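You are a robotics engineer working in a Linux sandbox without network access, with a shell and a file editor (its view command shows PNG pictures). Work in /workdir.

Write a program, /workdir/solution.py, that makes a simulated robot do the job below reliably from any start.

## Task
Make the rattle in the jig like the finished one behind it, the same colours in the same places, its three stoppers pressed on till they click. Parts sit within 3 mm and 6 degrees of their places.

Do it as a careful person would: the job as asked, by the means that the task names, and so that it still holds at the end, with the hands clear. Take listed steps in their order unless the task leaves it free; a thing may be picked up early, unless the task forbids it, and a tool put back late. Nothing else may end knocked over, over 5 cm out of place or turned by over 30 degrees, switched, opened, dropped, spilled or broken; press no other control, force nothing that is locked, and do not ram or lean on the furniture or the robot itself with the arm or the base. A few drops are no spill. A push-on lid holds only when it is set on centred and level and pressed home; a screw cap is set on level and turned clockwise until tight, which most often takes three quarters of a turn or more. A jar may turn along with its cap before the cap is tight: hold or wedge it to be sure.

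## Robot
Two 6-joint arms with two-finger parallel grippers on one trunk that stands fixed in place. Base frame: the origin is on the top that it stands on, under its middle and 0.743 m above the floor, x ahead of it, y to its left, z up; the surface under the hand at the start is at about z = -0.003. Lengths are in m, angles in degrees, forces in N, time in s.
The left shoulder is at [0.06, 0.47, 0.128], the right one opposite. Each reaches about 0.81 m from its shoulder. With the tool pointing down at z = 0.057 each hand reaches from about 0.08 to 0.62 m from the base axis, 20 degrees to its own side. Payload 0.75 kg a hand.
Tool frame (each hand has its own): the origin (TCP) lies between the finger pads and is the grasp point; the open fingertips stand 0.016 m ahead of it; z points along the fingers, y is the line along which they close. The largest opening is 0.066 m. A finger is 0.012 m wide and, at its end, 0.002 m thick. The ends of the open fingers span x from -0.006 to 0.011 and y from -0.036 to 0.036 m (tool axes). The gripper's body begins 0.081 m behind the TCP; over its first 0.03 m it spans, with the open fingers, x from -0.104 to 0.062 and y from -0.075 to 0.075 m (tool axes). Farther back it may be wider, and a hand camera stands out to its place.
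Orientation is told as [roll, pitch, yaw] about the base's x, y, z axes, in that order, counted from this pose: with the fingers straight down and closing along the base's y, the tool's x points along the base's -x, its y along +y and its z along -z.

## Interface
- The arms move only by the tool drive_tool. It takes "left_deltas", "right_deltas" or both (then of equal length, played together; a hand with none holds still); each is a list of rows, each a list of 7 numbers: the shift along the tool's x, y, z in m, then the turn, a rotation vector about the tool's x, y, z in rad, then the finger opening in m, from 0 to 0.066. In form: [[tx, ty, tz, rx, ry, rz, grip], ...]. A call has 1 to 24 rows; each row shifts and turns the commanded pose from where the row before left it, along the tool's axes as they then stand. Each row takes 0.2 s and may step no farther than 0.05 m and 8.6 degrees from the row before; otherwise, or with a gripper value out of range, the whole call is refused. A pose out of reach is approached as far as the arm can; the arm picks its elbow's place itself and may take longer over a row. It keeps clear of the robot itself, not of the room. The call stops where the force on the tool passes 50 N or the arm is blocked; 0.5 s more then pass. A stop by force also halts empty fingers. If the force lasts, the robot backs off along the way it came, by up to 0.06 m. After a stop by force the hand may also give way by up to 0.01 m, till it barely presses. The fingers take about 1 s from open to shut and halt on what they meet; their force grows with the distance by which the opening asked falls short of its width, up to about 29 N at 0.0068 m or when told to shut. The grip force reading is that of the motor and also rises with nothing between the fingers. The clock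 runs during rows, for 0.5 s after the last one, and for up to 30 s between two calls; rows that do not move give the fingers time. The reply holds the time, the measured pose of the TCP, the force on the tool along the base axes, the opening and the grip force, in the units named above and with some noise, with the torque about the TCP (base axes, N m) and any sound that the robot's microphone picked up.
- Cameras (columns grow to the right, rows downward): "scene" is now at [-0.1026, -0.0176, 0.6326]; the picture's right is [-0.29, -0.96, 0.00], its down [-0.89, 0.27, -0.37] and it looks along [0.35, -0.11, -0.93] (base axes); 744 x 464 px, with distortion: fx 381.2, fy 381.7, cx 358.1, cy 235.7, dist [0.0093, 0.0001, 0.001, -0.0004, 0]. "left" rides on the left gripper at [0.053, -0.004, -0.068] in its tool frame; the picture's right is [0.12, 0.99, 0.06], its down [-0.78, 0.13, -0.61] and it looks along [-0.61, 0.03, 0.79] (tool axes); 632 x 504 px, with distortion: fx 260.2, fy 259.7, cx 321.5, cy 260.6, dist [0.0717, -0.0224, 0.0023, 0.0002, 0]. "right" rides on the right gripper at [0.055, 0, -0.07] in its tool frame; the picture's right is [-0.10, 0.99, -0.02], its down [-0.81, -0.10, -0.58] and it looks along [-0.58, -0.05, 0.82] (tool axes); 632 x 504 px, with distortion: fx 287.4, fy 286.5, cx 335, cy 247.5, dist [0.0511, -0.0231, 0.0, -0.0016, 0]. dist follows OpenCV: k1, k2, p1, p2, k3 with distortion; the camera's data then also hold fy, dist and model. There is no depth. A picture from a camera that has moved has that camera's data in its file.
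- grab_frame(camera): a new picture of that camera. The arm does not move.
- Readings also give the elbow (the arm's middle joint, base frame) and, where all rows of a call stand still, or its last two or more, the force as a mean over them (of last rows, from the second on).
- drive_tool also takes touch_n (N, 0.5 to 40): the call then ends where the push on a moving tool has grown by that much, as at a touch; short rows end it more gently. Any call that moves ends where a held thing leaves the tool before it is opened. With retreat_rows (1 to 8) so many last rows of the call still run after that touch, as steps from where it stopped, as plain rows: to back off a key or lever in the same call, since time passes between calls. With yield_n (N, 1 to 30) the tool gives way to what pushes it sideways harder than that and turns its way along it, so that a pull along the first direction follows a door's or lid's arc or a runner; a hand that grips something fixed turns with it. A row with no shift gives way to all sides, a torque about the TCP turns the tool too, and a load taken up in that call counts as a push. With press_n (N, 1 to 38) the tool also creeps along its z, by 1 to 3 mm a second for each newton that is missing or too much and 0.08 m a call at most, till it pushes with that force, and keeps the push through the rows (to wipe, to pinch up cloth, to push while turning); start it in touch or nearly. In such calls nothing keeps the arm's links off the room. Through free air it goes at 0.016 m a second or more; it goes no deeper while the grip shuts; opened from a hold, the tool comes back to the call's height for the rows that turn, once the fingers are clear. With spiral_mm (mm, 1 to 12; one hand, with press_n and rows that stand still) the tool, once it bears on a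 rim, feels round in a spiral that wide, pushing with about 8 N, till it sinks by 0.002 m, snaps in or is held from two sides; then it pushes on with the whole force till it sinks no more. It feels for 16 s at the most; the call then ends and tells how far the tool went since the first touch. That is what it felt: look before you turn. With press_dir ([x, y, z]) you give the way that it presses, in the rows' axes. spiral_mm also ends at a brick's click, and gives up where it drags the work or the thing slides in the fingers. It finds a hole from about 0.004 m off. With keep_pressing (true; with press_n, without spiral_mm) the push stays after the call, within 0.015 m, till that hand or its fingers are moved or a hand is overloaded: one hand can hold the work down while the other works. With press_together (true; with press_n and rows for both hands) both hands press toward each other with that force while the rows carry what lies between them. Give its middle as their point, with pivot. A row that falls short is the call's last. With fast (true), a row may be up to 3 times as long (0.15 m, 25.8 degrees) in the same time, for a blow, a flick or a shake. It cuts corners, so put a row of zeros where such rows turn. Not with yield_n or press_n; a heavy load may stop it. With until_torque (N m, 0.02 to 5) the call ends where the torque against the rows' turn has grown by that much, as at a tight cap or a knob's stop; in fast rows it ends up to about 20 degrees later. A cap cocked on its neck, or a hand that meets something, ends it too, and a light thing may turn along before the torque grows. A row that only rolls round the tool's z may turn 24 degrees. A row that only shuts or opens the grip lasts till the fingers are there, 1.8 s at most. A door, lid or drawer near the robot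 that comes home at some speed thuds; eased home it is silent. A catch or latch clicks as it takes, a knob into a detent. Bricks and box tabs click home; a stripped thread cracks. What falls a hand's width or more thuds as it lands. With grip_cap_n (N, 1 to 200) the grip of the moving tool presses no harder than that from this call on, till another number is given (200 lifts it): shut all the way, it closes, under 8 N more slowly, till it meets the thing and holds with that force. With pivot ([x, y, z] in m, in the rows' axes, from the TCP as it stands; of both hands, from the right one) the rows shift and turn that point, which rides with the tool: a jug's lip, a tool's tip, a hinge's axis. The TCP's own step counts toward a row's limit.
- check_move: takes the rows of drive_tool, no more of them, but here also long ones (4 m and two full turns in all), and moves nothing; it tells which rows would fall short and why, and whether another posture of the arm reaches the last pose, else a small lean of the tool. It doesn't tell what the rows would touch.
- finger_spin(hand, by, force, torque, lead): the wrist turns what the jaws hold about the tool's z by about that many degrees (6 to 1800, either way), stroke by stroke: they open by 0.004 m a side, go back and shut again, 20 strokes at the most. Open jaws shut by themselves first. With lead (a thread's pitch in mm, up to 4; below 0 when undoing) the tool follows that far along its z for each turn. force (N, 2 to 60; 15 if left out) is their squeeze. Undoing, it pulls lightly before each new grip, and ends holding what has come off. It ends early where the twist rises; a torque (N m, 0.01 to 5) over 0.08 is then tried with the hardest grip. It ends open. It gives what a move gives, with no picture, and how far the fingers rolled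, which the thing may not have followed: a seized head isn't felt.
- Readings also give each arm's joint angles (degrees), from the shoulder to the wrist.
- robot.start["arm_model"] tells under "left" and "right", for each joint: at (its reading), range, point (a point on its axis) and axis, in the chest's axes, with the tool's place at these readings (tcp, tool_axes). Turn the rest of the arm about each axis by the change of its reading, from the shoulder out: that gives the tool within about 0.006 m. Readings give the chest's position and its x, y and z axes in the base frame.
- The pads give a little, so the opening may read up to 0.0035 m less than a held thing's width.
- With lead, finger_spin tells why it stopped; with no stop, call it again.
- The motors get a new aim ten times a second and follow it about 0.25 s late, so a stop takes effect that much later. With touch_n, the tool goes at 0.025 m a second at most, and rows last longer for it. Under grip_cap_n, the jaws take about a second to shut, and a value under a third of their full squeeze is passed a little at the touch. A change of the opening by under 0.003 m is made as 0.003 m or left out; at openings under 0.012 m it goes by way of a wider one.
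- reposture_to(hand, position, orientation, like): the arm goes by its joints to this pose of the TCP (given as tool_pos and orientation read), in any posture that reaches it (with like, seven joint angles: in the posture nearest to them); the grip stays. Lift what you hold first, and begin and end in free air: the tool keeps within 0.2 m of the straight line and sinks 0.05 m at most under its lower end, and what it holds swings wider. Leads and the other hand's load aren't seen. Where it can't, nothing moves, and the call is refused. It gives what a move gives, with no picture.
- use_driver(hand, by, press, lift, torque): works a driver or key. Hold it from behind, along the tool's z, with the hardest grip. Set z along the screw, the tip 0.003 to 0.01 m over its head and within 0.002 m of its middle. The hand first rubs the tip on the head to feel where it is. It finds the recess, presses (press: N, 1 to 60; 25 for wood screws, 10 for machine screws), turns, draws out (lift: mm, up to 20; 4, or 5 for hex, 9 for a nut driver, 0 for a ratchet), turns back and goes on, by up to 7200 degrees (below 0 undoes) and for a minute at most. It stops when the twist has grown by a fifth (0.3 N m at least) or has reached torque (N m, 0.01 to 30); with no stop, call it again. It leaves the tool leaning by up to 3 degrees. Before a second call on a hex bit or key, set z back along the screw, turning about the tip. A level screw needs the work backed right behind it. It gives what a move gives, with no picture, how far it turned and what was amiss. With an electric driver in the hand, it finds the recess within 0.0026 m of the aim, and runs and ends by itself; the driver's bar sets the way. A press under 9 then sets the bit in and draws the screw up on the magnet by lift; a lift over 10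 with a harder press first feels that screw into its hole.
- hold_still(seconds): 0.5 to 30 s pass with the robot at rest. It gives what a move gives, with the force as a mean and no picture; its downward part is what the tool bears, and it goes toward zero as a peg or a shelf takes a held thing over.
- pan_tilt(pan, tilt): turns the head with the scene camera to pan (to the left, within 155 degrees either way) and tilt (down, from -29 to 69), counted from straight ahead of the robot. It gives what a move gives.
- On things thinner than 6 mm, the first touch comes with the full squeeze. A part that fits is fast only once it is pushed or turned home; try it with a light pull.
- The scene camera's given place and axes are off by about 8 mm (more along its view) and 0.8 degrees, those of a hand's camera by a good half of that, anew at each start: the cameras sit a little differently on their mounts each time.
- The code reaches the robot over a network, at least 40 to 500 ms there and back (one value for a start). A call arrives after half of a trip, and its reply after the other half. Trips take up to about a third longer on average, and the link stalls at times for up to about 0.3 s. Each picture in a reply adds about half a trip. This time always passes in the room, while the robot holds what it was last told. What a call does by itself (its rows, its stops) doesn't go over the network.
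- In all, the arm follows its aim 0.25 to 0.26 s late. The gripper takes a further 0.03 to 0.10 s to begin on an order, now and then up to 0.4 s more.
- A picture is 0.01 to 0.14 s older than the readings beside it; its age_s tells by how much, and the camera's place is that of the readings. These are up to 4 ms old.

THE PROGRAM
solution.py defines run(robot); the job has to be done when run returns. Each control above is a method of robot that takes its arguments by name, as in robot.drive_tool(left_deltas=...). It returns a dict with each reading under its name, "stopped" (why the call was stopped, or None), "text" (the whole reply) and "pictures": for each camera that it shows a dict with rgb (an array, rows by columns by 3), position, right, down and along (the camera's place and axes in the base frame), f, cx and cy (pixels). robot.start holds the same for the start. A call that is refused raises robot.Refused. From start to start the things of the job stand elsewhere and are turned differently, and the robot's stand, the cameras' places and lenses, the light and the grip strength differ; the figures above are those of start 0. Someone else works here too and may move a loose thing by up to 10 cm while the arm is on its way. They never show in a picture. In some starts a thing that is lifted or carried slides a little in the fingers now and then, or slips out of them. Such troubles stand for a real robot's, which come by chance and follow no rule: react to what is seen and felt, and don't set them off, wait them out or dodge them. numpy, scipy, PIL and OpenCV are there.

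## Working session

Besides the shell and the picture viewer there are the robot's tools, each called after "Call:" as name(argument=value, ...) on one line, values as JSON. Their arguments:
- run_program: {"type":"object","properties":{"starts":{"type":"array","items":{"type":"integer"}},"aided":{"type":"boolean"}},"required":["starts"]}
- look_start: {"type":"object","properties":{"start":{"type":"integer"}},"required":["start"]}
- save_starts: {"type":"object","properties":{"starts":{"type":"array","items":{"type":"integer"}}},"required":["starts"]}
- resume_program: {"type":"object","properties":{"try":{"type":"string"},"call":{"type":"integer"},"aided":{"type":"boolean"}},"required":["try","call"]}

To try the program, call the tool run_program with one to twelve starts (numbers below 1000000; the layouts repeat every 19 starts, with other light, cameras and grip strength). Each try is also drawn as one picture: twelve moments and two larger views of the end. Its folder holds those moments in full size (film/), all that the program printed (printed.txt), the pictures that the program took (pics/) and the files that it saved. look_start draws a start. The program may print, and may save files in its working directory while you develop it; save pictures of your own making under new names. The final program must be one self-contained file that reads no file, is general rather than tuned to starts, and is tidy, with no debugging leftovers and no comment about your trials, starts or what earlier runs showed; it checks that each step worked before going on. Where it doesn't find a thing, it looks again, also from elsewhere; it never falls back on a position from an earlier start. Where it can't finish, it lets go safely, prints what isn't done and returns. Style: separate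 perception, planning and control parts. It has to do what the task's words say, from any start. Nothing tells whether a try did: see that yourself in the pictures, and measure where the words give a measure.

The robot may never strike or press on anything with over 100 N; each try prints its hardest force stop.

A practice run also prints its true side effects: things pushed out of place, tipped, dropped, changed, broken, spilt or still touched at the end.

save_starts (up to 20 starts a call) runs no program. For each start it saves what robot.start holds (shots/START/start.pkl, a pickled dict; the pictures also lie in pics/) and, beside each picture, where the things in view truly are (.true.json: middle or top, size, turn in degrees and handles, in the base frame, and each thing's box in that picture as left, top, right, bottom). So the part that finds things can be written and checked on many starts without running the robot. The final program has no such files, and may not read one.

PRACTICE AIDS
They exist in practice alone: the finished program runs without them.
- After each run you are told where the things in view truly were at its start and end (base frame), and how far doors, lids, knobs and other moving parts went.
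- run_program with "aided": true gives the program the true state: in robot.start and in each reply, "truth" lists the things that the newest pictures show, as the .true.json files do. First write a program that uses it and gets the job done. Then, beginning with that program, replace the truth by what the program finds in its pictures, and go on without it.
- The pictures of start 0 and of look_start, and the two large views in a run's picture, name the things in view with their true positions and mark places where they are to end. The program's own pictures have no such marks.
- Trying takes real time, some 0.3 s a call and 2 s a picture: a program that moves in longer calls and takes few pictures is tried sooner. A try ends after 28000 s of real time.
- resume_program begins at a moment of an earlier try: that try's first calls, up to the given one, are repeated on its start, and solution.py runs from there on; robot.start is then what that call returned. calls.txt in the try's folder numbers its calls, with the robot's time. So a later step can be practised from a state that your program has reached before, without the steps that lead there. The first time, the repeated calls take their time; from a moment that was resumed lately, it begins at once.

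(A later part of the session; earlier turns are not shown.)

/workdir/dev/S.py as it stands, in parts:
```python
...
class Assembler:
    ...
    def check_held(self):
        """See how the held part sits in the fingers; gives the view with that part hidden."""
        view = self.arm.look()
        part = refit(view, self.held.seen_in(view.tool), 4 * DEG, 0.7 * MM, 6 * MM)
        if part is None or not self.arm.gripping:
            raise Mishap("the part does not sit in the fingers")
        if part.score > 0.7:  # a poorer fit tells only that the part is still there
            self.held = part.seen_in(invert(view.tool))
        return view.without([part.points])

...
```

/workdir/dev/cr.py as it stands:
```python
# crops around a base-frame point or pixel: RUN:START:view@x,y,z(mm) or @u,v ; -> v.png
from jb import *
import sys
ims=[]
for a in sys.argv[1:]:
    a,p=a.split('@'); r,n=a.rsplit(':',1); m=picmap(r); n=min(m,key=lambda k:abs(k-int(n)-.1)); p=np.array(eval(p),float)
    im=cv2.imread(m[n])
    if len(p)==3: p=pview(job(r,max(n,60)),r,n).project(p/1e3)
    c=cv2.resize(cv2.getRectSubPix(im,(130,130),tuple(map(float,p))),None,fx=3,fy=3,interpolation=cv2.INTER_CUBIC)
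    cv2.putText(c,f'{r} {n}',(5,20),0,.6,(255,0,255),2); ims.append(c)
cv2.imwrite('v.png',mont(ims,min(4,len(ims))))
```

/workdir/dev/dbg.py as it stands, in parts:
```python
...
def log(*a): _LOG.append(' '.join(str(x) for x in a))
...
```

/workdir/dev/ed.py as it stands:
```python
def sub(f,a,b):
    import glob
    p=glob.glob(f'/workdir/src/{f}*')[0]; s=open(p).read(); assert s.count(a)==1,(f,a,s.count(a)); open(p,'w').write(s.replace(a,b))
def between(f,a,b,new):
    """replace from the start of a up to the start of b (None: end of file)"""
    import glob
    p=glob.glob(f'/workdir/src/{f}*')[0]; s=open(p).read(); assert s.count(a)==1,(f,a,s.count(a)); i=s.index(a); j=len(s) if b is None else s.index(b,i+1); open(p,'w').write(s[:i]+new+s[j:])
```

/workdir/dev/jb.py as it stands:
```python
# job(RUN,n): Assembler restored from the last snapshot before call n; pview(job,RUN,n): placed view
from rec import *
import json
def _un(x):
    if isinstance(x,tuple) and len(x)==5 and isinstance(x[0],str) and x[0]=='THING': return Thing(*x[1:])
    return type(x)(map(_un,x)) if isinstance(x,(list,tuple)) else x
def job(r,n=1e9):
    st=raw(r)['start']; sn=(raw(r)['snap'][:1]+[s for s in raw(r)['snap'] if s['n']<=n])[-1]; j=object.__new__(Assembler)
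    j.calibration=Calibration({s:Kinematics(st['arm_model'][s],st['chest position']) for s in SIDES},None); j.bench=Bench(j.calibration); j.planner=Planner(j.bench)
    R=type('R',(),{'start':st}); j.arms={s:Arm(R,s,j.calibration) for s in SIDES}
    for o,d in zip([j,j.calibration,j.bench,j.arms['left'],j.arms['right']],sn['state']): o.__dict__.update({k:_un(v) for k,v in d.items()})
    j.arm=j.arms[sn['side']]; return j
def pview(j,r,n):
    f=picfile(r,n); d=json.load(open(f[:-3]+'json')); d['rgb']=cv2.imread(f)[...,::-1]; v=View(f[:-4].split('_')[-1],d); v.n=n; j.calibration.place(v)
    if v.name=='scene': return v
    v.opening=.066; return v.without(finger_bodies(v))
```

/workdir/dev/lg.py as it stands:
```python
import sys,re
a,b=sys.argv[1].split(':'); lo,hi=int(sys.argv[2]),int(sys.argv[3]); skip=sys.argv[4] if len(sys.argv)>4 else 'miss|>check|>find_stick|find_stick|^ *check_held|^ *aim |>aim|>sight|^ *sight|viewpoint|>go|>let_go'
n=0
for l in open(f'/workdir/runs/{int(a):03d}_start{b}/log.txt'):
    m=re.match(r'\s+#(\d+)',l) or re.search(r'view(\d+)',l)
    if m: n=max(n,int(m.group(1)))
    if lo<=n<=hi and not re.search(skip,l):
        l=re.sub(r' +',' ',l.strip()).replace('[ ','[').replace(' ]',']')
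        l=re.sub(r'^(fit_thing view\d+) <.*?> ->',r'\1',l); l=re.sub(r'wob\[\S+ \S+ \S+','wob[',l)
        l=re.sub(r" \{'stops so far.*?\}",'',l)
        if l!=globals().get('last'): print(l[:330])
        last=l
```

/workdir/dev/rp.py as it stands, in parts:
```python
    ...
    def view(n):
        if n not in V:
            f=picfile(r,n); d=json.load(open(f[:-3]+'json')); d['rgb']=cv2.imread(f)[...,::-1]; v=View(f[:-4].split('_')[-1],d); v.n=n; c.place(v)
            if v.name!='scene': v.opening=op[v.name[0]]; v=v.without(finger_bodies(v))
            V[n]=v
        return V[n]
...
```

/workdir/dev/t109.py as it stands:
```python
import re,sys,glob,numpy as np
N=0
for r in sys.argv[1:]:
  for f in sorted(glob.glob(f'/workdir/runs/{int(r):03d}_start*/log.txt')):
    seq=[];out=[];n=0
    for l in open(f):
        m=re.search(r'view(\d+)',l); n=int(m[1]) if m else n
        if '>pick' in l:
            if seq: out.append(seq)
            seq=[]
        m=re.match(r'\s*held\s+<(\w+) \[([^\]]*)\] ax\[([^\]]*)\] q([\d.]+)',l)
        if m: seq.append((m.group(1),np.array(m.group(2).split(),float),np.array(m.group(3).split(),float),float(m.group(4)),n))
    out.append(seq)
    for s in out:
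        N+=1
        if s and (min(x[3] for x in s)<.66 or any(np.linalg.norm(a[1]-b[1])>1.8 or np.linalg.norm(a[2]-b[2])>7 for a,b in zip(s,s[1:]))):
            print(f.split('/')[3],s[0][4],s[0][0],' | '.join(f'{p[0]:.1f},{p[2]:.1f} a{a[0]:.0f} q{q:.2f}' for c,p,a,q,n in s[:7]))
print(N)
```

Call:
run_program(starts=[156,323,177,165,166,167,169,170])

```text
start 156: the program ran to its end; ended at 1049 s after 735 calls; force stops 0; side effects: none; picture: runs/059_start156/film.png
truly, at the start (base frame, m): red bottle top middle [0.357, 0.355, 0.014], turned 73.0 degrees; white bead middle [0.187, -0.366, -0.002], turned 88.0 degrees; yellow bottle top middle [0.419, 0.297, 0.014], turned 93.0 degrees; green bottle top middle [0.359, 0.296, 0.014], turned -81.0 degrees; black bead middle [0.165, -0.209, -0.002], turned 60.0 degrees; red bottle top middle [0.419, 0.358, 0.014], turned 87.0 degrees; yellow bottle top middle [0.36, 0.237, 0.014], turned 88.0 degrees; blue bead middle [0.37, -0.265, -0.002], turned -117.0 degrees; green bottle top middle [0.421, 0.239, 0.014], turned -87.0 degrees; stopper middle [0.303, -0.202, 0.009], turned 116.0 degrees; stopper middle [0.304, -0.306, 0.009], turned -29.0 degrees; stopper middle [0.302, -0.425, -0.002], turned 3.0 degrees; rattle stick middle [0.253, -0.004, 0.025], turned -89.0 degrees; finished rattle middle [0.483, -0.001, 0.099], turned -89.0 degrees; bottle top board middle [0.389, 0.297, 0.003], turned -89.0 degrees; bead board middle [0.278, -0.284, -0.001], turned -87.0 degrees
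truly, at the end (base frame, m): red bottle top middle [0.253, -0.047, 0.031], turned -82.0 degrees; yellow bottle top middle [0.255, -0.109, 0.014], turned -68.0 degrees; green bottle top middle [0.255, -0.109, 0.031], turned 64.0 degrees; red bottle top middle [0.253, 0.015, 0.014], turned -73.0 degrees; yellow bottle top middle [0.254, 0.015, 0.031], turned -55.0 degrees; green bottle top middle [0.254, -0.046, 0.014], turned 65.0 degrees; stopper middle [0.254, -0.109, 0.05], turned 72.0 degrees; stopper middle [0.253, 0.015, 0.05], turned -65.0 degrees; stopper middle [0.254, -0.047, 0.05], turned -4.0 degrees; bead board middle [0.278, -0.284, -0.001], turned -87.0 degrees; bottle top board middle [0.388, 0.296, 0.003], turned -88.0 degrees
calls 735 cpu 65 filled [4, 4, 4] 507close_on

start 323: the program ran to its end; ended at 1264 s after 916 calls; force stops 0; side effects: none; picture: runs/059_start323/film.png
truly, at the start (base frame, m): red bottle top middle [0.127, 0.276, 0.021], turned 94.0 degrees; white bead middle [0.169, -0.35, 0.005], turned 107.0 degrees; yellow bottle top middle [0.142, 0.214, 0.021], turned -76.0 degrees; green bottle top middle [0.063, 0.257, 0.021], turned -68.0 degrees; black bead middle [0.358, -0.095, 0.005], turned -108.0 degrees; red bottle top middle [0.08, 0.199, 0.021], turned 112.0 degrees; yellow bottle top middle [0.095, 0.137, 0.021], turned 109.0 degrees; green bottle top middle [0.158, 0.154, 0.021], turned 89.0 degrees; stopper middle [0.295, -0.258, 0.017], turned -97.0 degrees; stopper middle [0.259, -0.337, 0.017], turned -16.0 degrees; stopper middle [0.268, -0.42, 0.017], turned 8.0 degrees; finished rattle middle [0.462, -0.057, 0.105], turned -86.0 degrees; rattle stick middle [0.232, -0.073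, 0.034], turned -86.0 degrees; bottle top board middle [0.112, 0.205, 0.01], turned -75.0 degrees; bead board middle [0.267, -0.344, 0.006], turned -79.0 degrees
truly, at the end (base frame, m): red bottle top middle [0.236, -0.119, 0.04], turned -8.0 degrees; white bead middle [0.232, -0.053, 0.033], turned 60.0 degrees; yellow bottle top middle [0.232, -0.053, 0.04], turned -177.0 degrees; green bottle top middle [0.236, -0.119, 0.022], turned -158.0 degrees; black bead middle [0.237, -0.119, 0.033], turned 93.0 degrees; red bottle top middle [0.231, -0.053, 0.022], turned -76.0 degrees; yellow bottle top middle [0.241, -0.185, 0.022], turned -31.0 degrees; blue bead middle [0.241, -0.184, 0.033], turned -84.0 degrees; green bottle top middle [0.242, -0.184, 0.04], turned -16.0 degrees; stopper middle [0.24, -0.184, 0.06], turned -118.0 degrees; stopper middle [0.231, -0.053, 0.06], turned -41.0 degrees; stopper middle [0.236, -0.119, 0.06], turned 0.0 degrees; bead board middle [0.267, -0.344, 0.006], turned -79.0 degrees; bottle top board middle [0.112, 0.207, 0.01], turned -75.0 degrees; rattle stick middle [0.233, -0.073, 0.034], turned -86.0 degrees
calls 916 cpu 126 filled [4, 4, 4] 76go 138lay 166go 216close_on 255lay 767check_held

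start 177: the program ran to its end; ended at 924 s after 701 calls; force stops 0; side effects: none; picture: runs/059_start177/film.png
truly, at the start (base frame, m): red bottle top middle [0.372, 0.114, 0.022], turned -145.0 degrees; white bead middle [0.131, -0.196, 0.006], turned 153.0 degrees; yellow bottle top middle [0.423, 0.076, 0.022], turned 45.0 degrees; green bottle top middle [0.498, 0.172, 0.022], turned -141.0 degrees; black bead middle [-0.061, -0.111, 0.006], turned 134.0 degrees; red bottle top middle [0.448, 0.209, 0.022], turned 68.0 degrees; yellow bottle top middle [0.463, 0.124, 0.022], turned -115.0 degrees; blue bead middle [0.16, -0.115, 0.006], turned -174.0 degrees; green bottle top middle [0.411, 0.164, 0.022], turned 49.0 degrees; stopper middle [0.028, -0.206, 0.017], turned 61.0 degrees; stopper middle [-0.004, -0.25, 0.017], turned -67.0 degrees; stopper middle [-0.043, -0.315, 0.017], turned -123.0 degrees; finished rattle middle [0.354, -0.146, 0.106], turned -131.0 degrees; rattle stick middle [0.18, 0.005, 0.034], turned -131.0 degrees; bottle top board middle [0.437, 0.143, 0.011], turned -128.0 degrees
truly, at the end (base frame, m): red bottle top middle [0.15, -0.028, 0.04], turned 47.0 degrees; white bead middle [0.193, 0.02, 0.034], turned 1.0 degrees; yellow bottle top middle [0.194, 0.022, 0.04], turned 175.0 degrees; green bottle top middle [0.109, -0.075, 0.04], turned 31.0 degrees; black bead middle [0.152, -0.027, 0.034], turned -178.0 degrees; red bottle top middle [0.193, 0.02, 0.023], turned -115.0 degrees; yellow bottle top middle [0.109, -0.077, 0.023], turned -5.0 degrees; blue bead middle [0.11, -0.075, 0.034], turned 7.0 degrees; green bottle top middle [0.151, -0.027, 0.023], turned -112.0 degrees;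 stopper middle [0.194, 0.02, 0.06], turned -76.0 degrees; stopper middle [0.151, -0.028, 0.06], turned 150.0 degrees; stopper middle [0.109, -0.076, 0.06], turned 65.0 degrees; finished rattle middle [0.354, -0.146, 0.106], turned -131.0 degrees; bead board middle [-0.018, -0.264, 0.007], turned -109.0 degrees; rattle stick middle [0.181, 0.006, 0.034], turned -131.0 degrees; bottle top board middle [0.435, 0.145, 0.011], turned -128.0 degrees
calls 701 cpu 64 filled [4, 4, 4] 187close_on 251go 251go 251go 251go 251go 251go 255go 255go 255go 255go

start 165: the program ran to its end; ended at 993 s after 718 calls; force stops 0; side effects: none; picture: runs/059_start165/film.png
truly, at the start (base frame, m): red bottle top middle [0.371, 0.331, 0.022], turned -63.0 degrees; white bead middle [0.285, -0.323, 0.005], turned 42.0 degrees; yellow bottle top middle [0.358, 0.394, 0.022], turned 99.0 degrees; green bottle top middle [0.292, 0.38, 0.022], turned 102.0 degrees; black bead middle [0.178, -0.301, 0.005], turned 133.0 degrees; red bottle top middle [0.307, 0.318, 0.022], turned -64.0 degrees; yellow bottle top middle [0.385, 0.271, 0.022], turned -69.0 degrees; blue bead middle [0.235, -0.129, 0.015], turned 1.0 degrees; green bottle top middle [0.32, 0.254, 0.022], turned 98.0 degrees; stopper middle [0.348, -0.232, 0.017], turned -13.0 degrees; stopper middle [0.362, -0.288, 0.017], turned -85.0 degrees; stopper middle [0.379, -0.33, 0.017], turned 122.0 degrees; bottle top board middle [0.339, 0.324, 0.01], turned -77.0 degrees; bead board middle [0.36, -0.296, 0.006], turned -75.0 degrees; finished rattle middle [0.491, 0.039, 0.105], turned -86.0 degrees; rattle stick middle [0.261, 0.022, 0.034], turned -86.0 degrees
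truly, at the end (base frame, m): red bottle top middle [0.264, -0.024, 0.041], turned 149.0 degrees; yellow bottle top middle [0.26, 0.043, 0.041], turned -68.0 degrees; green bottle top middle [0.27, -0.091, 0.041], turned -59.0 degrees; red bottle top middle [0.261, 0.043, 0.022], turned 149.0 degrees; yellow bottle top middle [0.27, -0.091, 0.022], turned 108.0 degrees; green bottle top middle [0.266, -0.023, 0.022], turned -29.0 degrees; stopper middle [0.265, -0.024, 0.061], turned -52.0 degrees; stopper middle [0.27, -0.091, 0.061], turned -106.0 degrees; stopper middle [0.26, 0.043, 0.061], turned 106.0 degrees; bottle top board middle [0.337, 0.326, 0.01], turned -77.0 degrees; bead board middle [0.36, -0.296, 0.006], turned -75.0 degrees
calls 718 cpu 63 filled [4, 4, 4] 238sight

start 166: the program ran to its end; ended at 951 s after 664 calls; force stops 0; side effects: none; picture: runs/059_start166/film.png
truly, at the start (base frame, m): red bottle top middle [0.344, 0.183, 0.023], turned 79.0 degrees; white bead middle [0.297, -0.365, 0.018], turned -53.0 degrees; yellow bottle top middle [0.345, 0.31, 0.023], turned 98.0 degrees; green bottle top middle [0.276, 0.185, 0.023], turned 76.0 degrees; black bead middle [0.354, -0.471, 0.006], turned 63.0 degrees; red bottle top middle [0.278, 0.249, 0.023], turned -86.0 degrees; yellow bottle top middle [0.278, 0.313, 0.023], turned -101.0 degrees; blue bead middle [0.402, -0.347, 0.006], turned 8.0 degrees; green bottle top middle [0.342, 0.248, 0.023], turned -68.0 degrees; stopper middle [0.259, -0.255, 0.006], turned -21.0 degrees; stopper middle [0.265, -0.336, 0.018], turned 34.0 degrees; stopper middle [0.293, -0.434, 0.018], turned -53.0 degrees; rattle stick middle [0.286, -0.074, 0.036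], turned -86.0 degrees; finished rattle middle [0.516, -0.059, 0.107], turned -86.0 degrees; bottle top board middle [0.31, 0.248, 0.011], turned -91.0 degrees; bead board middle [0.247, -0.366, 0.007], turned -76.0 degrees
truly, at the end (base frame, m): red bottle top middle [0.286, -0.053, 0.024], turned -58.0 degrees; white bead middle [0.287, -0.054, 0.035], turned -70.0 degrees; yellow bottle top middle [0.295, -0.186, 0.024], turned -52.0 degrees; green bottle top middle [0.296, -0.187, 0.042], turned -53.0 degrees; black bead middle [0.291, -0.121, 0.035], turned 70.0 degrees; red bottle top middle [0.29, -0.121, 0.042], turned 147.0 degrees; yellow bottle top middle [0.286, -0.054, 0.042], turned 111.0 degrees; blue bead middle [0.295, -0.187, 0.035], turned -12.0 degrees; green bottle top middle [0.291, -0.121, 0.024], turned 154.0 degrees; stopper middle [0.295, -0.187, 0.062], turned -112.0 degrees; stopper middle [0.29, -0.12, 0.062], turned 6.0 degrees; stopper middle [0.286, -0.054, 0.062], turned -110.0 degrees; bead board middle [0.247, -0.366, 0.007], turned -76.0 degrees; bottle top board middle [0.309, 0.25, 0.011], turned -91.0 degrees; rattle stick middle [0.287, -0.075, 0.036], turned -86.0 degrees
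calls 664 cpu 56 filled [4, 4, 4]

start 167: the program ran to its end; ended at 987 s after 671 calls; force stops 0; side effects: none; picture: runs/059_start167/film.png
truly, at the start (base frame, m): red bottle top middle [0.337, 0.214, 0.022], turned 55.0 degrees; white bead middle [0.166, -0.147, 0.007], turned -32.0 degrees; yellow bottle top middle [0.365, 0.268, 0.022], turned 94.0 degrees; green bottle top middle [0.284, 0.243, 0.022], turned -104.0 degrees; black bead middle [0.256, -0.455, 0.007], turned -69.0 degrees; red bottle top middle [0.313, 0.162, 0.022], turned 71.0 degrees; yellow bottle top middle [0.26, 0.191, 0.022], turned -102.0 degrees; blue bead middle [0.338, -0.174, 0.007], turned -30.0 degrees; green bottle top middle [0.31, 0.295, 0.022], turned 63.0 degrees; stopper middle [0.19, -0.256, 0.018], turned 55.0 degrees; stopper middle [0.214, -0.31, 0.018], turned 146.0 degrees; stopper middle [0.295, -0.469, 0.007], turned 73.0 degrees; finished rattle middle [0.511, -0.048, 0.108], turned -93.0 degrees; rattle stick middle [0.281, -0.035, 0.033], turned -93.0 degrees; bottle top board middle [0.312, 0.229, 0.011], turned -117.0 degrees; bead board middle [0.21, -0.318, 0.008], turned -60.0 degrees
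truly, at the end (base frame, m): red bottle top middle [0.283, -0.016, 0.023], turned -86.0 degrees; yellow bottle top middle [0.283, -0.017, 0.039], turned -56.0 degrees; green bottle top middle [0.28, -0.076, 0.023], turned 122.0 degrees; black bead middle [0.279, -0.077, 0.033], turned -85.0 degrees; red bottle top middle [0.279, -0.076, 0.039], turned -65.0 degrees; yellow bottle top middle [0.276, -0.136, 0.023], turned 132.0 degrees; blue bead middle [0.276, -0.137, 0.033], turned -56.0 degrees; green bottle top middle [0.275, -0.138, 0.039], turned -88.0 degrees; stopper middle [0.275, -0.137, 0.058], turned 31.0 degrees; stopper middle [0.279, -0.077, 0.058], turned 94.0 degrees; stopper middle [0.282, -0.016, 0.058], turned 74.0 degrees; bead board middle [0.21, -0.318, 0.008], turned -60.0 degrees; bottle top board middle [0.31, 0.23, 0.011], turned -117.0 degrees
calls 671 cpu 56 filled [4, 4, 4]

start 169: the program ran to its end; ended at 1184 s after 749 calls; force stops 0; side effects: none; picture: runs/059_start169/film.png
truly, at the start (base frame, m): red bottle top middle [0.275, 0.281, 0.019], turned 131.0 degrees; white bead middle [0.388, -0.439, 0.015], turned 85.0 degrees; yellow bottle top middle [0.301, 0.227, 0.019], turned 109.0 degrees; green bottle top middle [0.24, 0.199, 0.019], turned -52.0 degrees; black bead middle [0.206, -0.144, 0.003], turned -58.0 degrees; red bottle top middle [0.328, 0.169, 0.019], turned 99.0 degrees; yellow bottle top middle [0.215, 0.257, 0.019], turned -96.0 degrees; blue bead middle [0.266, -0.264, 0.003], turned 97.0 degrees; green bottle top middle [0.266, 0.144, 0.019], turned -65.0 degrees; stopper middle [0.441, -0.321, 0.015], turned 161.0 degrees; stopper middle [0.453, -0.371, 0.015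], turned -66.0 degrees; stopper middle [0.487, -0.437, 0.015], turned -23.0 degrees; finished rattle middle [0.519, -0.072, 0.103], turned -85.0 degrees; rattle stick middle [0.29, -0.092, 0.031], turned -85.0 degrees; bottle top board middle [0.271, 0.213, 0.008], turned -66.0 degrees; bead board middle [0.423, -0.385, 0.004], turned -66.0 degrees
truly, at the end (base frame, m): red bottle top middle [0.292, -0.138, 0.038], turned 0.0 degrees; yellow bottle top middle [0.299, -0.202, 0.02], turned -21.0 degrees; green bottle top middle [0.298, -0.202, 0.038], turned -176.0 degrees; black bead middle [0.292, -0.137, 0.031], turned -100.0 degrees; red bottle top middle [0.288, -0.072, 0.02], turned -33.0 degrees; yellow bottle top middle [0.288, -0.072, 0.038], turned 150.0 degrees; blue bead middle [0.298, -0.202, 0.031], turned 26.0 degrees; green bottle top middle [0.293, -0.138, 0.02], turned 175.0 degrees; stopper middle [0.293, -0.137, 0.058], turned 176.0 degrees; stopper middle [0.298, -0.202, 0.058], turned -54.0 degrees; stopper middle [0.287, -0.073, 0.058], turned -8.0 degrees; bead board middle [0.423, -0.385, 0.004], turned -66.0 degrees; bottle top board middle [0.271, 0.215, 0.008], turned -66.0 degrees; rattle stick middle [0.289, -0.092, 0.031], turned -85.0 degrees
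calls 749 cpu 87 filled [4, 4, 4] 696check_held

start 170: the program ran to its end; ended at 1009 s after 756 calls; force stops 0; side effects: none; picture: runs/059_start170/film.png
truly, at the start (base frame, m): red bottle top middle [0.344, 0.164, 0.022], turned 65.0 degrees; white bead middle [0.285, -0.215, 0.006], turned -172.0 degrees; yellow bottle top middle [0.394, 0.27, 0.022], turned -124.0 degrees; green bottle top middle [0.401, 0.137, 0.022], turned 67.0 degrees; black bead middle [0.329, -0.342, 0.006], turned -165.0 degrees; red bottle top middle [0.367, 0.216, 0.022], turned 57.0 degrees; yellow bottle top middle [0.425, 0.191, 0.022], turned -115.0 degrees; blue bead middle [0.326, -0.141, 0.006], turned 87.0 degrees; green bottle top middle [0.45, 0.245, 0.022], turned 64.0 degrees; stopper middle [0.178, -0.214, 0.017], turned -54.0 degrees; stopper middle [0.213, -0.285, 0.017], turned 136.0 degrees; stopper middle [0.219, -0.35, 0.017], turned -8.0 degrees; rattle stick middle [0.255, -0.051, 0.033], turned -95.0 degrees; finished rattle middle [0.485, -0.07, 0.107], turned -95.0 degrees; bottle top board middle [0.397, 0.203, 0.011], turned -114.0 degrees; bead board middle [0.197, -0.299, 0.007], turned -93.0 degrees
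truly, at the end (base frame, m): red bottle top middle [0.258, -0.032, 0.022], turned -77.0 degrees; white bead middle [0.258, -0.033, 0.033], turned 82.0 degrees; yellow bottle top middle [0.257, -0.033, 0.039], turned 72.0 degrees; green bottle top middle [0.253, -0.094, 0.022], turned 15.0 degrees; red bottle top middle [0.252, -0.095, 0.039], turned -83.0 degrees; yellow bottle top middle [0.248, -0.156, 0.022], turned 67.0 degrees; green bottle top middle [0.248, -0.155, 0.039], turned 139.0 degrees; stopper middle [0.257, -0.033, 0.058], turned -122.0 degrees; stopper middle [0.252, -0.094, 0.058], turned 10.0 degrees; stopper middle [0.246, -0.155, 0.058], turned -127.0 degrees; bead board middle [0.197, -0.299, 0.007], turned -93.0 degrees; bottle top board middle [0.394, 0.207, 0.011], turned -115.0 degrees
calls 756 cpu 75 filled [4, 4, 4] 513go
```

```bash
cd /workdir/dev; python3 t109.py 59 | cut -c1-220; python3 th2.py 59 | cut -c1-200; python3 lg.py 59:169 665 700 'miss|>check|>find_stick|find_stick|^ *check_held|^ *aim |>aim|>sight|^ *sight|viewpoint|>go|>let_go|learn_from|travel' | cut -c1-150 | tail -50
```

```text
059_start169 693 orange 2.5,10.4 a-1 q0.55
059_start170 264 white 1.9,13.1 a9 q0.80 | 1.6,10.9 a5 q1.00 | 2.2,10.1 a4 q0.93 | 2.8,9.8 a4 q0.90
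059_start323 838 orange 3.5,10.9 a-1 q0.58 | 3.3,10.8 a-0 q0.87 | 3.3,10.7 a-0 q0.90 | 3.4,10.6 a-0 q0.90
152
cols: aim2(3) before(3) endmiss(3) aim3(3) heldxz ax(2) dheld(3)
cap 48 
 mean [ 0.34  0.05 -3.1  -0.05  0.11  0.31  0.12 -0.11  0.49 -0.14  0.15  9.47  2.5   8.69 -1.89  0.19 -0.01 -0.    0.03] 
 std  [0.49 0.61 0.66 0.52 0.52 1.19 0.63 0.65 1.12 0.6  0.63 1.19 1.24 2.23 2.64 0.93 0.06 0.07 0.25]
bead 24 
 mean [ 0.37  0.08 -3.04 -0.12 -0.04  0.17  0.04  0.22  0.15  0.38  0.07 10.05  2.63 10.61  1.79  0.65 -0.03  0.06  0.2 ] 
 std  [0.66 0.56 0.86 0.62 0.69 1.33 0.46 0.62 0.83 0.49 0.55 0.9  0.83 1.09 4.37 1.69 0.22 0.2  0.67]
stopper 24 
 mean [ 0.44 -0.   -3.42 -0.05  0.16  0.41 -0.11  0.47  2.82  0.18 -0.37  7.32  2.58 11.14 -0.31  0.12  0.01  0.02  0.25] 
 std  [0.6  0.62 0.77 0.72 0.54 1.3  0.48 0.48 0.56 0.45 0.4  0.61 0.67 1.48 1.58 0.83 0.1  0.19 0.68]
#679 t1083 r n7 [492. -391.4 75.9] [2.0, 0.2, 31.8] F [-14.6, -2.1, -1.8] w66.0>65.6/0.0
#680 t1084 r n1 [493.7 -391.5 77.6] [2.0, -0.1, 31.5] F [-5.6, -0.1, -6.9] w66.0>65.6/0.1
go -> [496.2 -394. 79.1]y34t[0. 0.] 0.0s
fit_thing view678 <wood [425.5 -386.9 -6.5] ax[0. -0. 57.3] q1.00> 71/71 sw-0.01 0.0s
locate_part view681 black [561.6 -249.8 8.6] -> <black [559.3 -249.8 16.3] ax[0. 0. 57.3] q0.67> 25/37 sw0.62 0.1s
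fit_thing view678 <black [566.6 -237.6 6.3] ax[0.1 -0.1 57.3] q0.56> 23/41 sw0.31 0.0s
locate_part view678 sunlit orange [457.6 -373.8 8.6] -> <sunlit orange [455.7 -373.7 14.1] ax[0.7 0.3 57.3] q0.72> 66/96 sw0.15 0.0s
fit_thing view681 <sunlit orange [455.6 -373.4 14.5] ax[0.1 0.8 57.3] q0.71> 68/96 sw0.14 0.0s
inspect -> [<orange [455.6 -373.4 14.5] ax[0.1 0.8 57.3] q2.72>] 2.2s
find -> <orange [455.6 -373.4 14.5] ax[0.1 0.8 57.3] q4.00> 4.1s
>pick <orange [455.6 -373.4 14.5] ax[0.1 0.8 57.3] q4.00>
>approach <orange [455.6 -373.4 14.5] ax[0.1 0.8 57.3] q4.00>
#682 t1090 r n9 [454.6 -369.4 70.6] [1.7, -0.9, 62.0] F [15.8, 3.4, -1.2] w30.1>29.6/0.1
#683 t1092 r n2 [453.1 -369. 50.] [1.4, -1.0, 62.3] F [2.1, 0.0, 4.9] w30.1>29.6/0.1
go -> [456.8 -370.9 48.]y64t[0. 0.] 0.0s
approach -> <grasp [456.8 -370.9 26.]y64t[0. 0.] w30 c-0.1> 0.4s
fit_thing view684 <orange [460.2 -367.4 22.3] ax[1.5 -0.2 57.3] q0.55> 35/64 sw0.96 0.0s
fit_thing view684 <orange [455. -375.1 14.6] ax[-1.3 2.8 57.2] q0.45> 29/64 sw0.99 0.0s
fit_thing view684 <sunlit orange [455.9 -373.8 14.5] ax[-0.8 3.2 57.2] q0.62> 60/96 sw-0.69 0.0s
#685 t1093 r n1 [457. -363.5 47.6] [1.7, -1.0, 62.5] F [-13.7, -4.4, -0.7] w30.1>29.6/0.0
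#686 t1094 r n1 [460.2 -362.3 46.9] [1.4, -1.3, 62.5] F [-5.0, -1.5, 2.0] w30.1>29.6/0.1
#687 t1095 r n1 [457.9 -362.3 47.] [1.9, -0.9, 62.5] F [-11.6, -3.4, -0.6] w30.1>29.6/0.1
#688 t1097 r n4 [458.1 -362.5 34.7] [1.7, -0.9, 62.0] F [3.3, 1.2, 5.1] w30.1>29.6/0.2
fit_thing view689 <orange [459.8 -367.8 23.5] ax[3.8 -0.7 57.2] q0.55> 35/64 sw0.49 0.0s
fit_thing view689 <sunlit orange [459.6 -368. 24.6] ax[4.3 0.6 57.1] q0.40> 38/96 sw0.18 0.0s
straddled orange [0.9 -0.2 -4.4] ax [-1. -3.6 -57.2]
>close_on <orange [455.6 -373.4 14.5] ax[0.1 0.8 57.3] q4.00> [20] 0.0027
#690 t1100 r n3 [457.7 -363.7 33.6] [1.5, -0.6, 61.6] F [3.5, 2.2, 5.9] w9.1>14.6/19.2 {'grip_cap_n': 20}
#691 t1101 r n3 [457.8 -363.7 33.5] [1.5, -0.6, 61.6] F [4.6, 1.9, 6.6] w9.1>14.6/19.5 {'grip_cap_n': 20}
#692 t1103 r n4 [456.6 -363.1 60.7] [1.6, -0.4, 61.9] F [-1.0, -1.2, -9.2] w9.1>14.6/19.5
fit_thing view693 <orange [457.2 -371. 51.1] ax[4.7 4.8 56.9] q0.66> 21/32 sw0.72 0.0s
fit_thing view693 <orange [458.6 -367.2 52.7] ax[3.1 0. 57.2] q0.30> 9/24 sw0.65 0.0s
fit_thing view693 <sunlit orange [458.3 -367.1 53.] ax[1.6 0.3 57.3] q0.31> 15/49 sw0.32 0.0s
held <orange [2.5 0. 10.4] ax[-0.8 -3.8 -57.2] q0.55>
>thread 2
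#694 t1106 r n12 [310.7 -201.7 100.2] [-2.7, 0.8, 3.0] F [10.8, 9.9, -1.8] w9.1>14.6/19.1
#695 t1107 r n1 [308.6 -203. 95.8] [-2.9, 1.0, 2.4] F [2.3, 1.4, 4.9] w9.1>14.6/19.0
go -> [312.9 -202.8 94.6]y5t[1.1 -3.7] 0.0s
fit_thing view696 <orange [310.3 -203.7 85.7] ax[-0.1 -1.1 57.3] q0.33> 10/26 sw-0.20 0.0s
fit_thing view696 <orange [310.3 -203.9 85.7] ax[-0.3 -0.7 57.3] q0.30> 9/24 sw-0.20 0.0s
fit_thing view696 <sunlit orange [309.7 -203.9 85.3] ax[-7.4 -1.1 56.8] q0.27> 13/49 sw-0.28 0.0s
!! check_held Mishap('the part does not sit in the fingers')
>recover
#697 t1110 r n4 [307.1 -201.8 122.7] [-3.2, 1.2, 2.4] F [0.8, -1.1, -8.4] w9.1>14.6/19.7
>set_down
>lay
#698 t1113 r n14 [147.8 -139.6 56.3] [-2.1, -0.5, 72.3] F [1.6, 2.3, 5.5] w9.1>14.7/20.7
#699 t1114 r n2 [145.6 -139.7 33.] [-2.1, 0.1, 72.3] F [0.7, 1.3, 6.5] w9.1>14.7/20.3
go -> [149.9 -137.6 33.1]y75t[3.9 -0.3] 0.0s
#700 t1115 r n1 [147.3 -140.1 20.9] [-2.4, -0.4, 72.4] F [-0.2, 3.1, 10.6] w9.1>14.9/20.9
```

```bash
cd /workdir/dev; python3 - <<'E'
from ed import *
sub('60','''        if part.score > 0.7:  # a poorer''','''        if part.score > min(self.held.score, 0.7):  # a poorer''')
E
python3 cr.py 59:169:678@455.6,-373.4,14.5 59:169:684@455.6,-373.4,14.5 59:169:689@455.6,-373.4,14.5 59:169:693@457,-371,51 59:169:696@310,-204,85 59:323:767@239,-56,80; python3 lg.py 59:323 750 770 'miss|>check|>find_stick|find_stick|^ *check_held|^ *aim |>aim|>sight|^ *sight|viewpoint|>go|>let_go|learn_from|travel' | cut -c1-150 | tail -32
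```

```text
fit_thing view757 <orange [265.5 -341. 15.9] ax[1. 0.6 57.3] q0.84> 54/64 sw-0.35 0.0s
fit_thing view757 <sunlit orange [265.4 -341. 16.5] ax[0.6 0.1 57.3] q0.55> 53/96 sw-0.02 0.0s
straddled orange [-0.6 -0. -4.1] ax [-1.2 0.1 -57.3]
>close_on <orange [265.4 -342.2 16.] ax[0.7 0.7 57.3] q4.00> [20] 0.0027
#758 t1085 r n3 [259. -334.9 30.] [5.1, 0.6, 29.0] F [0.0, 0.2, 5.1] w9.2>15.0/19.6 {'grip_cap_n': 20}
#759 t1086 r n3 [259. -334.9 30.] [5.1, 0.6, 29.0] F [-0.8, -0.5, 4.8] w9.2>15.0/19.2 {'grip_cap_n': 20}
#760 t1088 r n4 [257.7 -334.4 57.8] [5.5, 0.7, 29.3] F [1.0, 0.9, -8.0] w9.2>15.0/19.7
fit_thing view761 <orange [265.7 -342.1 43.8] ax[0.9 -0.1 57.3] q0.83> 25/27 sw-0.37 0.0s
fit_thing view761 <sunlit orange [265.5 -342.2 44.2] ax[1.4 1.3 57.3] q0.82> 45/55 sw-0.48 0.0s
held <orange [2.1 -0.2 11.9] ax[-0.5 -0.4 -57.3] q0.83>
>thread 0
#762 t1091 r n13 [238.9 -56.6 108.5] [2.1, 5.1, 2.1] F [-6.1, -13.4, -3.1] w9.2>15.0/19.3
#763 t1092 r n1 [238.8 -56.6 104.8] [2.2, 5.5, 1.8] F [0.5, 1.5, 5.5] w9.2>15.0/19.4
go -> [246.3 -54.5 98.4]y4t[0.6 -0.4] 0.0s
fit_thing view764 <orange [243.4 -55.3 88.5] ax[1.7 2.5 57.2] q0.63> 19/27 sw0.95 0.0s
fit_thing view764 <orange [243.4 -55.2 88.5] ax[1.7 2.5 57.2] q0.63> 19/27 sw0.94 0.0s
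fit_thing view764 <sunlit orange [244.2 -54.9 88.4] ax[4.8 -1.2 57.1] q0.74> 39/53 sw-0.05 0.0s
held <orange [2.1 -0.2 11.9] ax[-0.5 -0.4 -57.3] q0.83>
aim-pose [-6.6 -2.4 -18.7]
#765 t1093 r n2 [232.3 -59.9 95.3] [1.9, 5.8, 1.7] F [7.5, 15.3, 0.2] w9.2>15.0/19.4
#766 t1094 r n1 [232. -60.3 89.3] [2.1, 5.3, 1.2] F [0.4, -0.3, 4.0] w9.2>15.1/19.5
fit_thing view767 <orange [235.2 -58.6 73.9] ax[3.7 -1.7 57.2] q0.30> 9/29 sw1.72 0.0s
fit_thing view767 <orange [235. -58.4 74.] ax[3.9 -1.8 57.1] q0.37> 11/28 sw1.82 0.0s
fit_thing view767 <sunlit orange [237.5 -58.9 72.7] ax[4.3 -1.9 57.1] q0.63> 32/51 sw-0.16 0.0s
!! check_held Mishap('the part does not sit in the fingers')
>recover
#768 t1095 r n4 [231.5 -59.7 117.9] [2.0, 5.5, 1.8] F [1.3, 0.5, -8.1] w9.2>15.1/19.1
>set_down
>lay
#769 t1099 r n15 [102.1 -162.1 61.4] [5.1, 0.0, 76.1] F [2.6, 11.6, -2.3] w9.2>15.1/19.9
#770 t1100 r n2 [101.6 -162.2 41.6] [4.7, 0.0, 76.0] F [0.1, 1.9, 5.8] w9.2>15.1/19.5
go -> [110. -158. 36.3]y81t[0.5 0.4] 0.0s
```

View /workdir/dev/v.png

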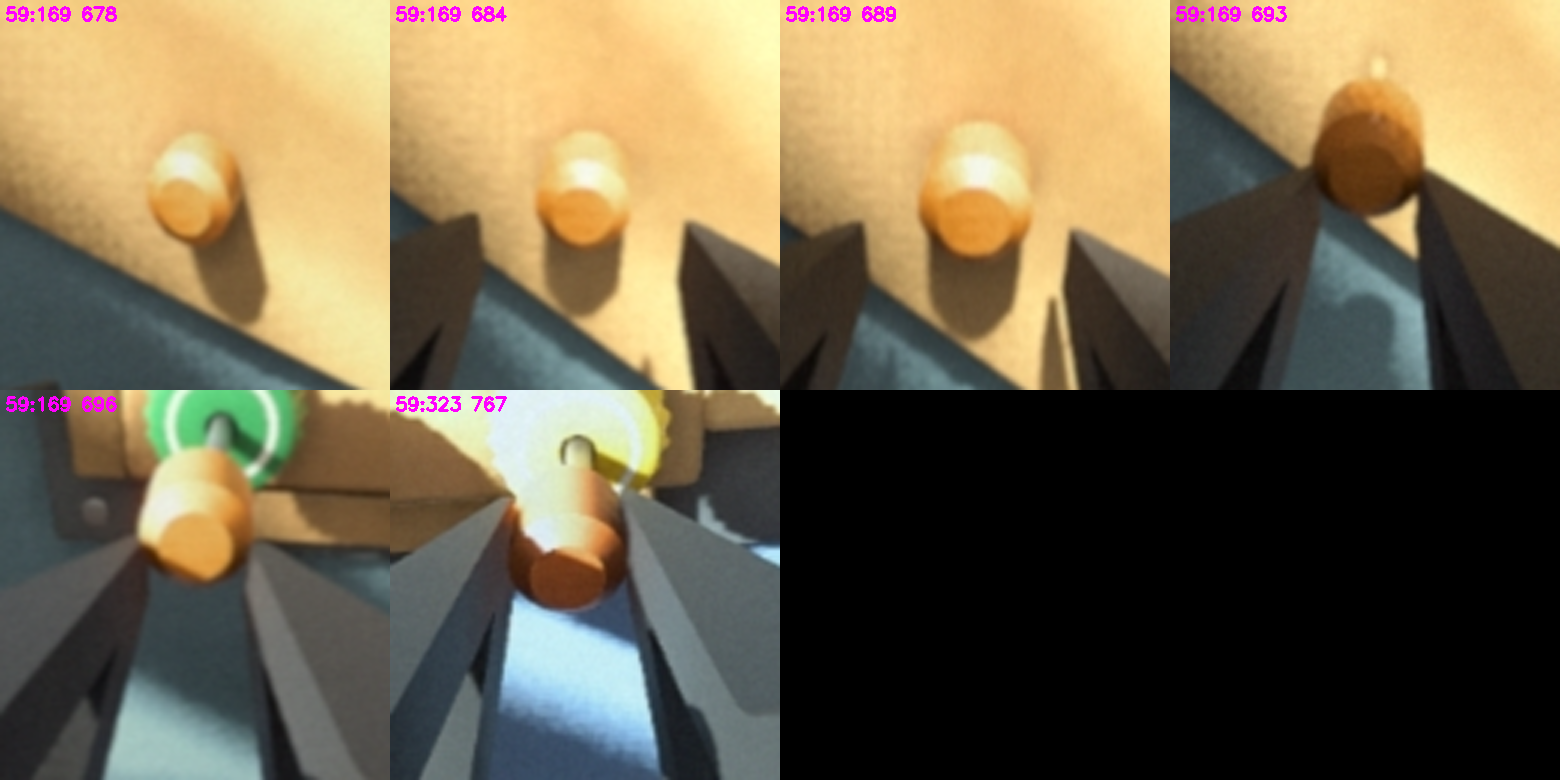

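```bash
cd /workdir/dev; cat > t111.py <<'E'
import re,sys,glob,numpy as np
f=lambda s:np.array(s.split(),float)
for r in sys.argv[1:]:
  for fn in sorted(glob.glob(f'/workdir/runs/{int(r):03d}_start*/log.txt')):
    cur=[];ctx=''
    for l in open(fn):
        m=re.search(r'>(sight|check_held|seated|inspect)',l); ctx=m[1] if m else ctx
        m=re.search(r'fit_thing view(\d+) <(sunlit orange|orange) \[(.*?)\].*?> -> <[a-z ]+ \[(.*?)\] ax.*? q([\d.]+)>',l)
        if not m: cur=[]; continue
        cur.append((m[2],f(m[3]),f(m[4]),float(m[5])))
        if m[2]!='orange' and len(cur)>1 and ctx!='inspect':
            b=max(cur[:-1],key=lambda c:c[3]); s=cur[-1]
            if s[3]-.05>b[3]: print(fn.split('/')[3],m[1],ctx,'orange',b[3],np.linalg.norm(b[2]-b[1]).round(1),'sunlit',s[3],np.linalg.norm(s[2]-s[1]).round(1))
            cur=[]
E
python3 t111.py 39 43 47 49 52 53 58 59
```

```text
039_start203 662 check_held orange 0.5 1.8 sunlit 0.69 0.5
039_start203 680 check_held orange 0.63 0.2 sunlit 0.74 0.6
039_start203 682 check_held orange 0.73 0.1 sunlit 0.81 0.3
039_start203 686 check_held orange 0.6 1.1 sunlit 0.74 0.3
039_start203 704 seated orange 0.39 6.5 sunlit 0.59 6.8
039_start203 728 check_held orange 0.61 0.7 sunlit 0.84 1.3
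039_start203 733 check_held orange 0.69 0.7 sunlit 0.78 0.4
039_start203 756 sight orange 0.53 1.6 sunlit 0.7 0.5
039_start203 759 sight orange 0.53 1.8 sunlit 0.76 0.4
039_start203 764 sight orange 0.44 0.2 sunlit 0.79 0.2
039_start203 768 check_held orange 0.53 0.3 sunlit 0.77 0.6
039_start203 802 sight orange 0.58 1.4 sunlit 0.79 0.4
039_start203 805 sight orange 0.45 0.8 sunlit 0.75 0.7
039_start203 809 check_held orange 0.47 0.1 sunlit 0.85 0.6
039_start219 464 sight orange 0.67 0.7 sunlit 0.8 0.4
039_start219 478 check_held orange 0.57 0.2 sunlit 0.77 0.6
039_start219 485 check_held orange 0.63 0.3 sunlit 0.76 0.4
039_start219 488 seated orange 0.55 1.8 sunlit 0.65 2.1
039_start219 518 check_held orange 0.57 0.3 sunlit 0.68 0.9
039_start219 527 seated orange 0.67 0.5 sunlit 0.74 1.3
039_start219 555 check_held orange 0.47 0.8 sunlit 0.8 0.8
039_start229 627 sight orange 0.47 2.2 sunlit 0.91 0.8
039_start229 637 check_held orange 0.63 0.7 sunlit 0.69 1.2
039_start229 640 check_held orange 0.67 0.4 sunlit 0.85 0.3
039_start229 669 check_held orange 0.77 0.6 sunlit 0.95 0.4
039_start229 672 check_held orange 0.7 0.7 sunlit 0.91 0.2
039_start229 685 seated orange 0.69 1.7 sunlit 0.82 1.5
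039_start239 552 sight orange 0.52 2.9 sunlit 0.78 0.2
039_start239 558 check_held orange 0.6 1.4 sunlit 0.82 0.4
039_start239 561 check_held orange 0.67 0.8 sunlit 0.84 0.2
039_start239 566 seated orange 0.67 0.2 sunlit 0.84 1.3
039_start239 591 check_held orange 0.83 0.6 sunlit 0.9 0.8
039_start239 594 seated orange 0.64 1.1 sunlit 0.9 1.2
039_start239 619 sight orange 0.52 1.7 sunlit 0.73 0.2
039_start4 525 check_held orange 0.63 0.4 sunlit 0.79 0.3
039_start4 528 check_held orange 0.6 1.1 sunlit 0.72 0.3
039_start4 555 sight orange 0.48 0.3 sunlit 0.78 0.5
039_start4 558 sight orange 0.77 0.3 sunlit 0.88 0.4
039_start4 561 sight orange 0.67 0.2 sunlit 0.82 0.1
039_start4 565 check_held orange 0.3 0.6 sunlit 0.75 0.4
039_start4 567 check_held orange 0.6 1.0 sunlit 0.75 0.4
039_start4 570 check_held orange 0.77 0.7 sunlit 0.83 0.8
043_start76 445 check_held orange 0.8 0.5 sunlit 0.9 0.4
043_start76 455 seated orange 0.66 1.6 sunlit 0.73 1.4
043_start76 523 check_held orange 0.83 0.1 sunlit 0.91 0.9
043_start76 564 check_held orange 0.8 0.4 sunlit 0.9 1.1
043_start76 573 check_held orange 0.83 0.1 sunlit 0.9 0.6
043_start77 534 check_held orange 0.73 0.1 sunlit 0.86 0.1
043_start79 509 check_held orange 0.73 0.2 sunlit 0.84 0.8
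043_start79 577 check_held orange 0.67 0.4 sunlit 0.77 0.5
043_start79 579 check_held orange 0.57 0.3 sunlit 0.67 1.1
043_start80 544 check_held orange 0.83 0.4 sunlit 0.89 1.1
043_start81 522 check_held orange 0.8 0.1 sunlit 0.88 0.3
043_start81 524 check_held orange 0.77 0.3 sunlit 0.83 1.2
043_start81 527 check_held orange 0.8 0.1 sunlit 0.92 0.9
043_start81 530 check_held orange 0.8 0.1 sunlit 0.92 0.8
043_start81 556 check_held orange 0.73 0.4 sunlit 0.82 0.2
043_start81 558 check_held orange 0.8 0.1 sunlit 0.88 0.9
043_start81 562 check_held orange 0.8 0.1 sunlit 0.86 1.0
043_start81 564 check_held orange 0.8 0.0 sunlit 0.86 0.8
043_start82 603 check_held orange 0.7 1.2 sunlit 0.77 0.7
047_start87 519 sight orange 0.73 0.6 sunlit 0.8 0.5
047_start87 534 check_held orange 0.67 1.9 sunlit 0.85 1.5
047_start87 564 sight orange 0.64 0.3 sunlit 0.8 0.5
047_start87 569 sight orange 0.58 1.2 sunlit 0.77 0.6
047_start87 573 sight orange 0.53 1.1 sunlit 0.78 0.7
047_start87 576 sight orange 0.66 1.7 sunlit 0.75 0.7
047_start87 578 sight orange 0.52 1.2 sunlit 0.84 1.3
047_start87 645 sight orange 0.8 0.5 sunlit 0.88 0.3
047_start92 578 check_held orange 0.83 0.3 sunlit 0.9 0.8
047_start95 443 check_held orange 0.83 0.1 sunlit 0.9 0.5
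047_start95 502 check_held orange 0.83 0.3 sunlit 0.92 0.8
047_start97 458 check_held orange 0.8 0.3 sunlit 0.91 1.2
047_start97 531 check_held orange 0.63 2.2 sunlit 0.88 0.2
047_start98 460 check_held orange 0.8 0.3 sunlit 0.88 0.5
047_start98 503 check_held orange 0.8 0.1 sunlit 0.86 1.1
049_start141 433 check_held orange 0.8 0.5 sunlit 0.94 0.4
049_start141 435 check_held orange 0.8 0.1 sunlit 0.94 0.1
049_start141 471 check_held orange 0.83 0.1 sunlit 0.92 0.8
049_start145 414 check_held orange 0.83 0.2 sunlit 0.94 0.9
049_start145 416 check_held orange 0.8 0.0 sunlit 0.88 0.9
049_start145 419 check_held orange 0.83 0.0 sunlit 0.9 1.2
049_start145 421 check_held orange 0.8 0.1 sunlit 0.92 1.0
049_start145 451 check_held orange 0.63 0.1 sunlit 0.86 1.0
049_start93 1177 check_held orange 0.83 0.5 sunlit 0.89 0.4
052_start146 666 check_held orange 0.8 1.0 sunlit 0.91 0.4
052_start147 592 check_held orange 0.8 0.4 sunlit 0.92 1.4
052_start149 634 check_held orange 0.73 0.2 sunlit 0.79 0.3
052_start149 714 check_held orange 0.67 0.1 sunlit 0.77 0.5
052_start153 666 check_held orange 0.8 0.1 sunlit 0.88 0.1
052_start153 670 check_held orange 0.63 1.2 sunlit 0.76 0.3
053_start154 768 check_held orange 0.8 0.1 sunlit 0.87 0.9
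053_start158 659 check_held orange 0.8 0.1 sunlit 0.89 0.8
053_start158 701 check_held orange 0.83 0.0 sunlit 0.89 0.8
053_start160 600 check_held orange 0.73 0.1 sunlit 0.8 0.4
053_start160 630 sight orange 0.61 0.9 sunlit 0.84 0.7
053_start162 781 check_held orange 0.77 0.2 sunlit 0.85 0.9
053_start162 786 check_held orange 0.83 0.1 sunlit 0.9 0.9
053_start162 833 check_held orange 0.83 0.1 sunlit 0.92 1.0
058_start303 620 check_held orange 0.73 0.6 sunlit 0.93 1.9
058_start303 659 check_held orange 0.73 0.4 sunlit 0.79 1.6
058_start312 656 check_held orange 0.83 0.6 sunlit 0.89 0.5
058_start318 685 check_held orange 0.83 0.2 sunlit 0.92 0.3
058_start318 741 sight orange 0.55 1.4 sunlit 0.75 0.7
058_start318 744 sight orange 0.66 1.2 sunlit 0.74 0.5
058_start323 521 check_held orange 0.52 1.9 sunlit 0.58 0.5
058_start323 540 check_held orange 0.6 0.8 sunlit 0.66 1.5
058_start323 563 seated orange 0.31 12.8 sunlit 0.38 3.9
058_start323 566 seated orange 0.34 1.2 sunlit 0.42 2.9
058_start323 594 sight orange 0.7 1.5 sunlit 0.77 1.0
058_start323 610 check_held orange 0.47 3.3 sunlit 0.65 0.5
058_start323 624 seated orange 0.31 1.2 sunlit 0.43 2.8
058_start323 643 check_held orange 0.57 3.1 sunlit 0.88 0.4
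059_start156 599 check_held orange 0.77 1.1 sunlit 0.86 0.7
059_start156 602 check_held orange 0.57 1.0 sunlit 0.8 0.6
059_start156 651 check_held orange 0.58 1.7 sunlit 0.87 1.3
059_start156 654 check_held orange 0.84 0.6 sunlit 0.9 0.2
059_start156 700 check_held orange 0.6 0.7 sunlit 0.85 0.8
059_start156 703 check_held orange 0.61 0.7 sunlit 0.76 0.2
059_start165 603 check_held orange 0.8 0.5 sunlit 0.92 0.7
059_start165 644 check_held orange 0.83 0.8 sunlit 0.93 0.7
059_start165 692 check_held orange 0.8 0.2 sunlit 0.86 0.2
059_start167 532 sight orange 0.78 1.1 sunlit 0.85 0.9
059_start167 589 check_held orange 0.63 0.5 sunlit 0.75 0.8
059_start169 636 sight orange 0.64 0.4 sunlit 0.7 0.5
059_start169 646 check_held orange 0.63 0.3 sunlit 0.76 0.6
059_start169 649 check_held orange 0.7 1.2 sunlit 0.78 0.6
059_start169 658 seated orange 0.59 0.8 sunlit 0.82 0.8
059_start169 684 sight orange 0.55 10.9 sunlit 0.62 0.5
059_start169 722 check_held orange 0.57 1.2 sunlit 0.82 0.6
059_start170 643 check_held orange 0.83 0.1 sunlit 0.94 0.5
059_start170 728 check_held orange 0.6 0.5 sunlit 0.92 1.2
059_start177 680 check_held orange 0.73 0.2 sunlit 0.81 0.2
059_start177 685 check_held orange 0.77 0.4 sunlit 0.83 0.3
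059_start323 764 check_held orange 0.63 1.6 sunlit 0.74 1.1
059_start323 767 check_held orange 0.37 3.4 sunlit 0.63 0.8
059_start323 803 check_held orange 0.53 3.3 sunlit 0.67 0.6
059_start323 807 check_held orange 0.67 0.5 sunlit 0.76 0.5
059_start323 831 sight orange 0.61 0.9 sunlit 0.84 0.9
059_start323 834 sight orange 0.58 1.2 sunlit 0.66 0.2
059_start323 838 check_held orange 0.67 0.4 sunlit 0.75 1.1
059_start323 885 check_held orange 0.73 0.5 sunlit 0.81 0.7
```

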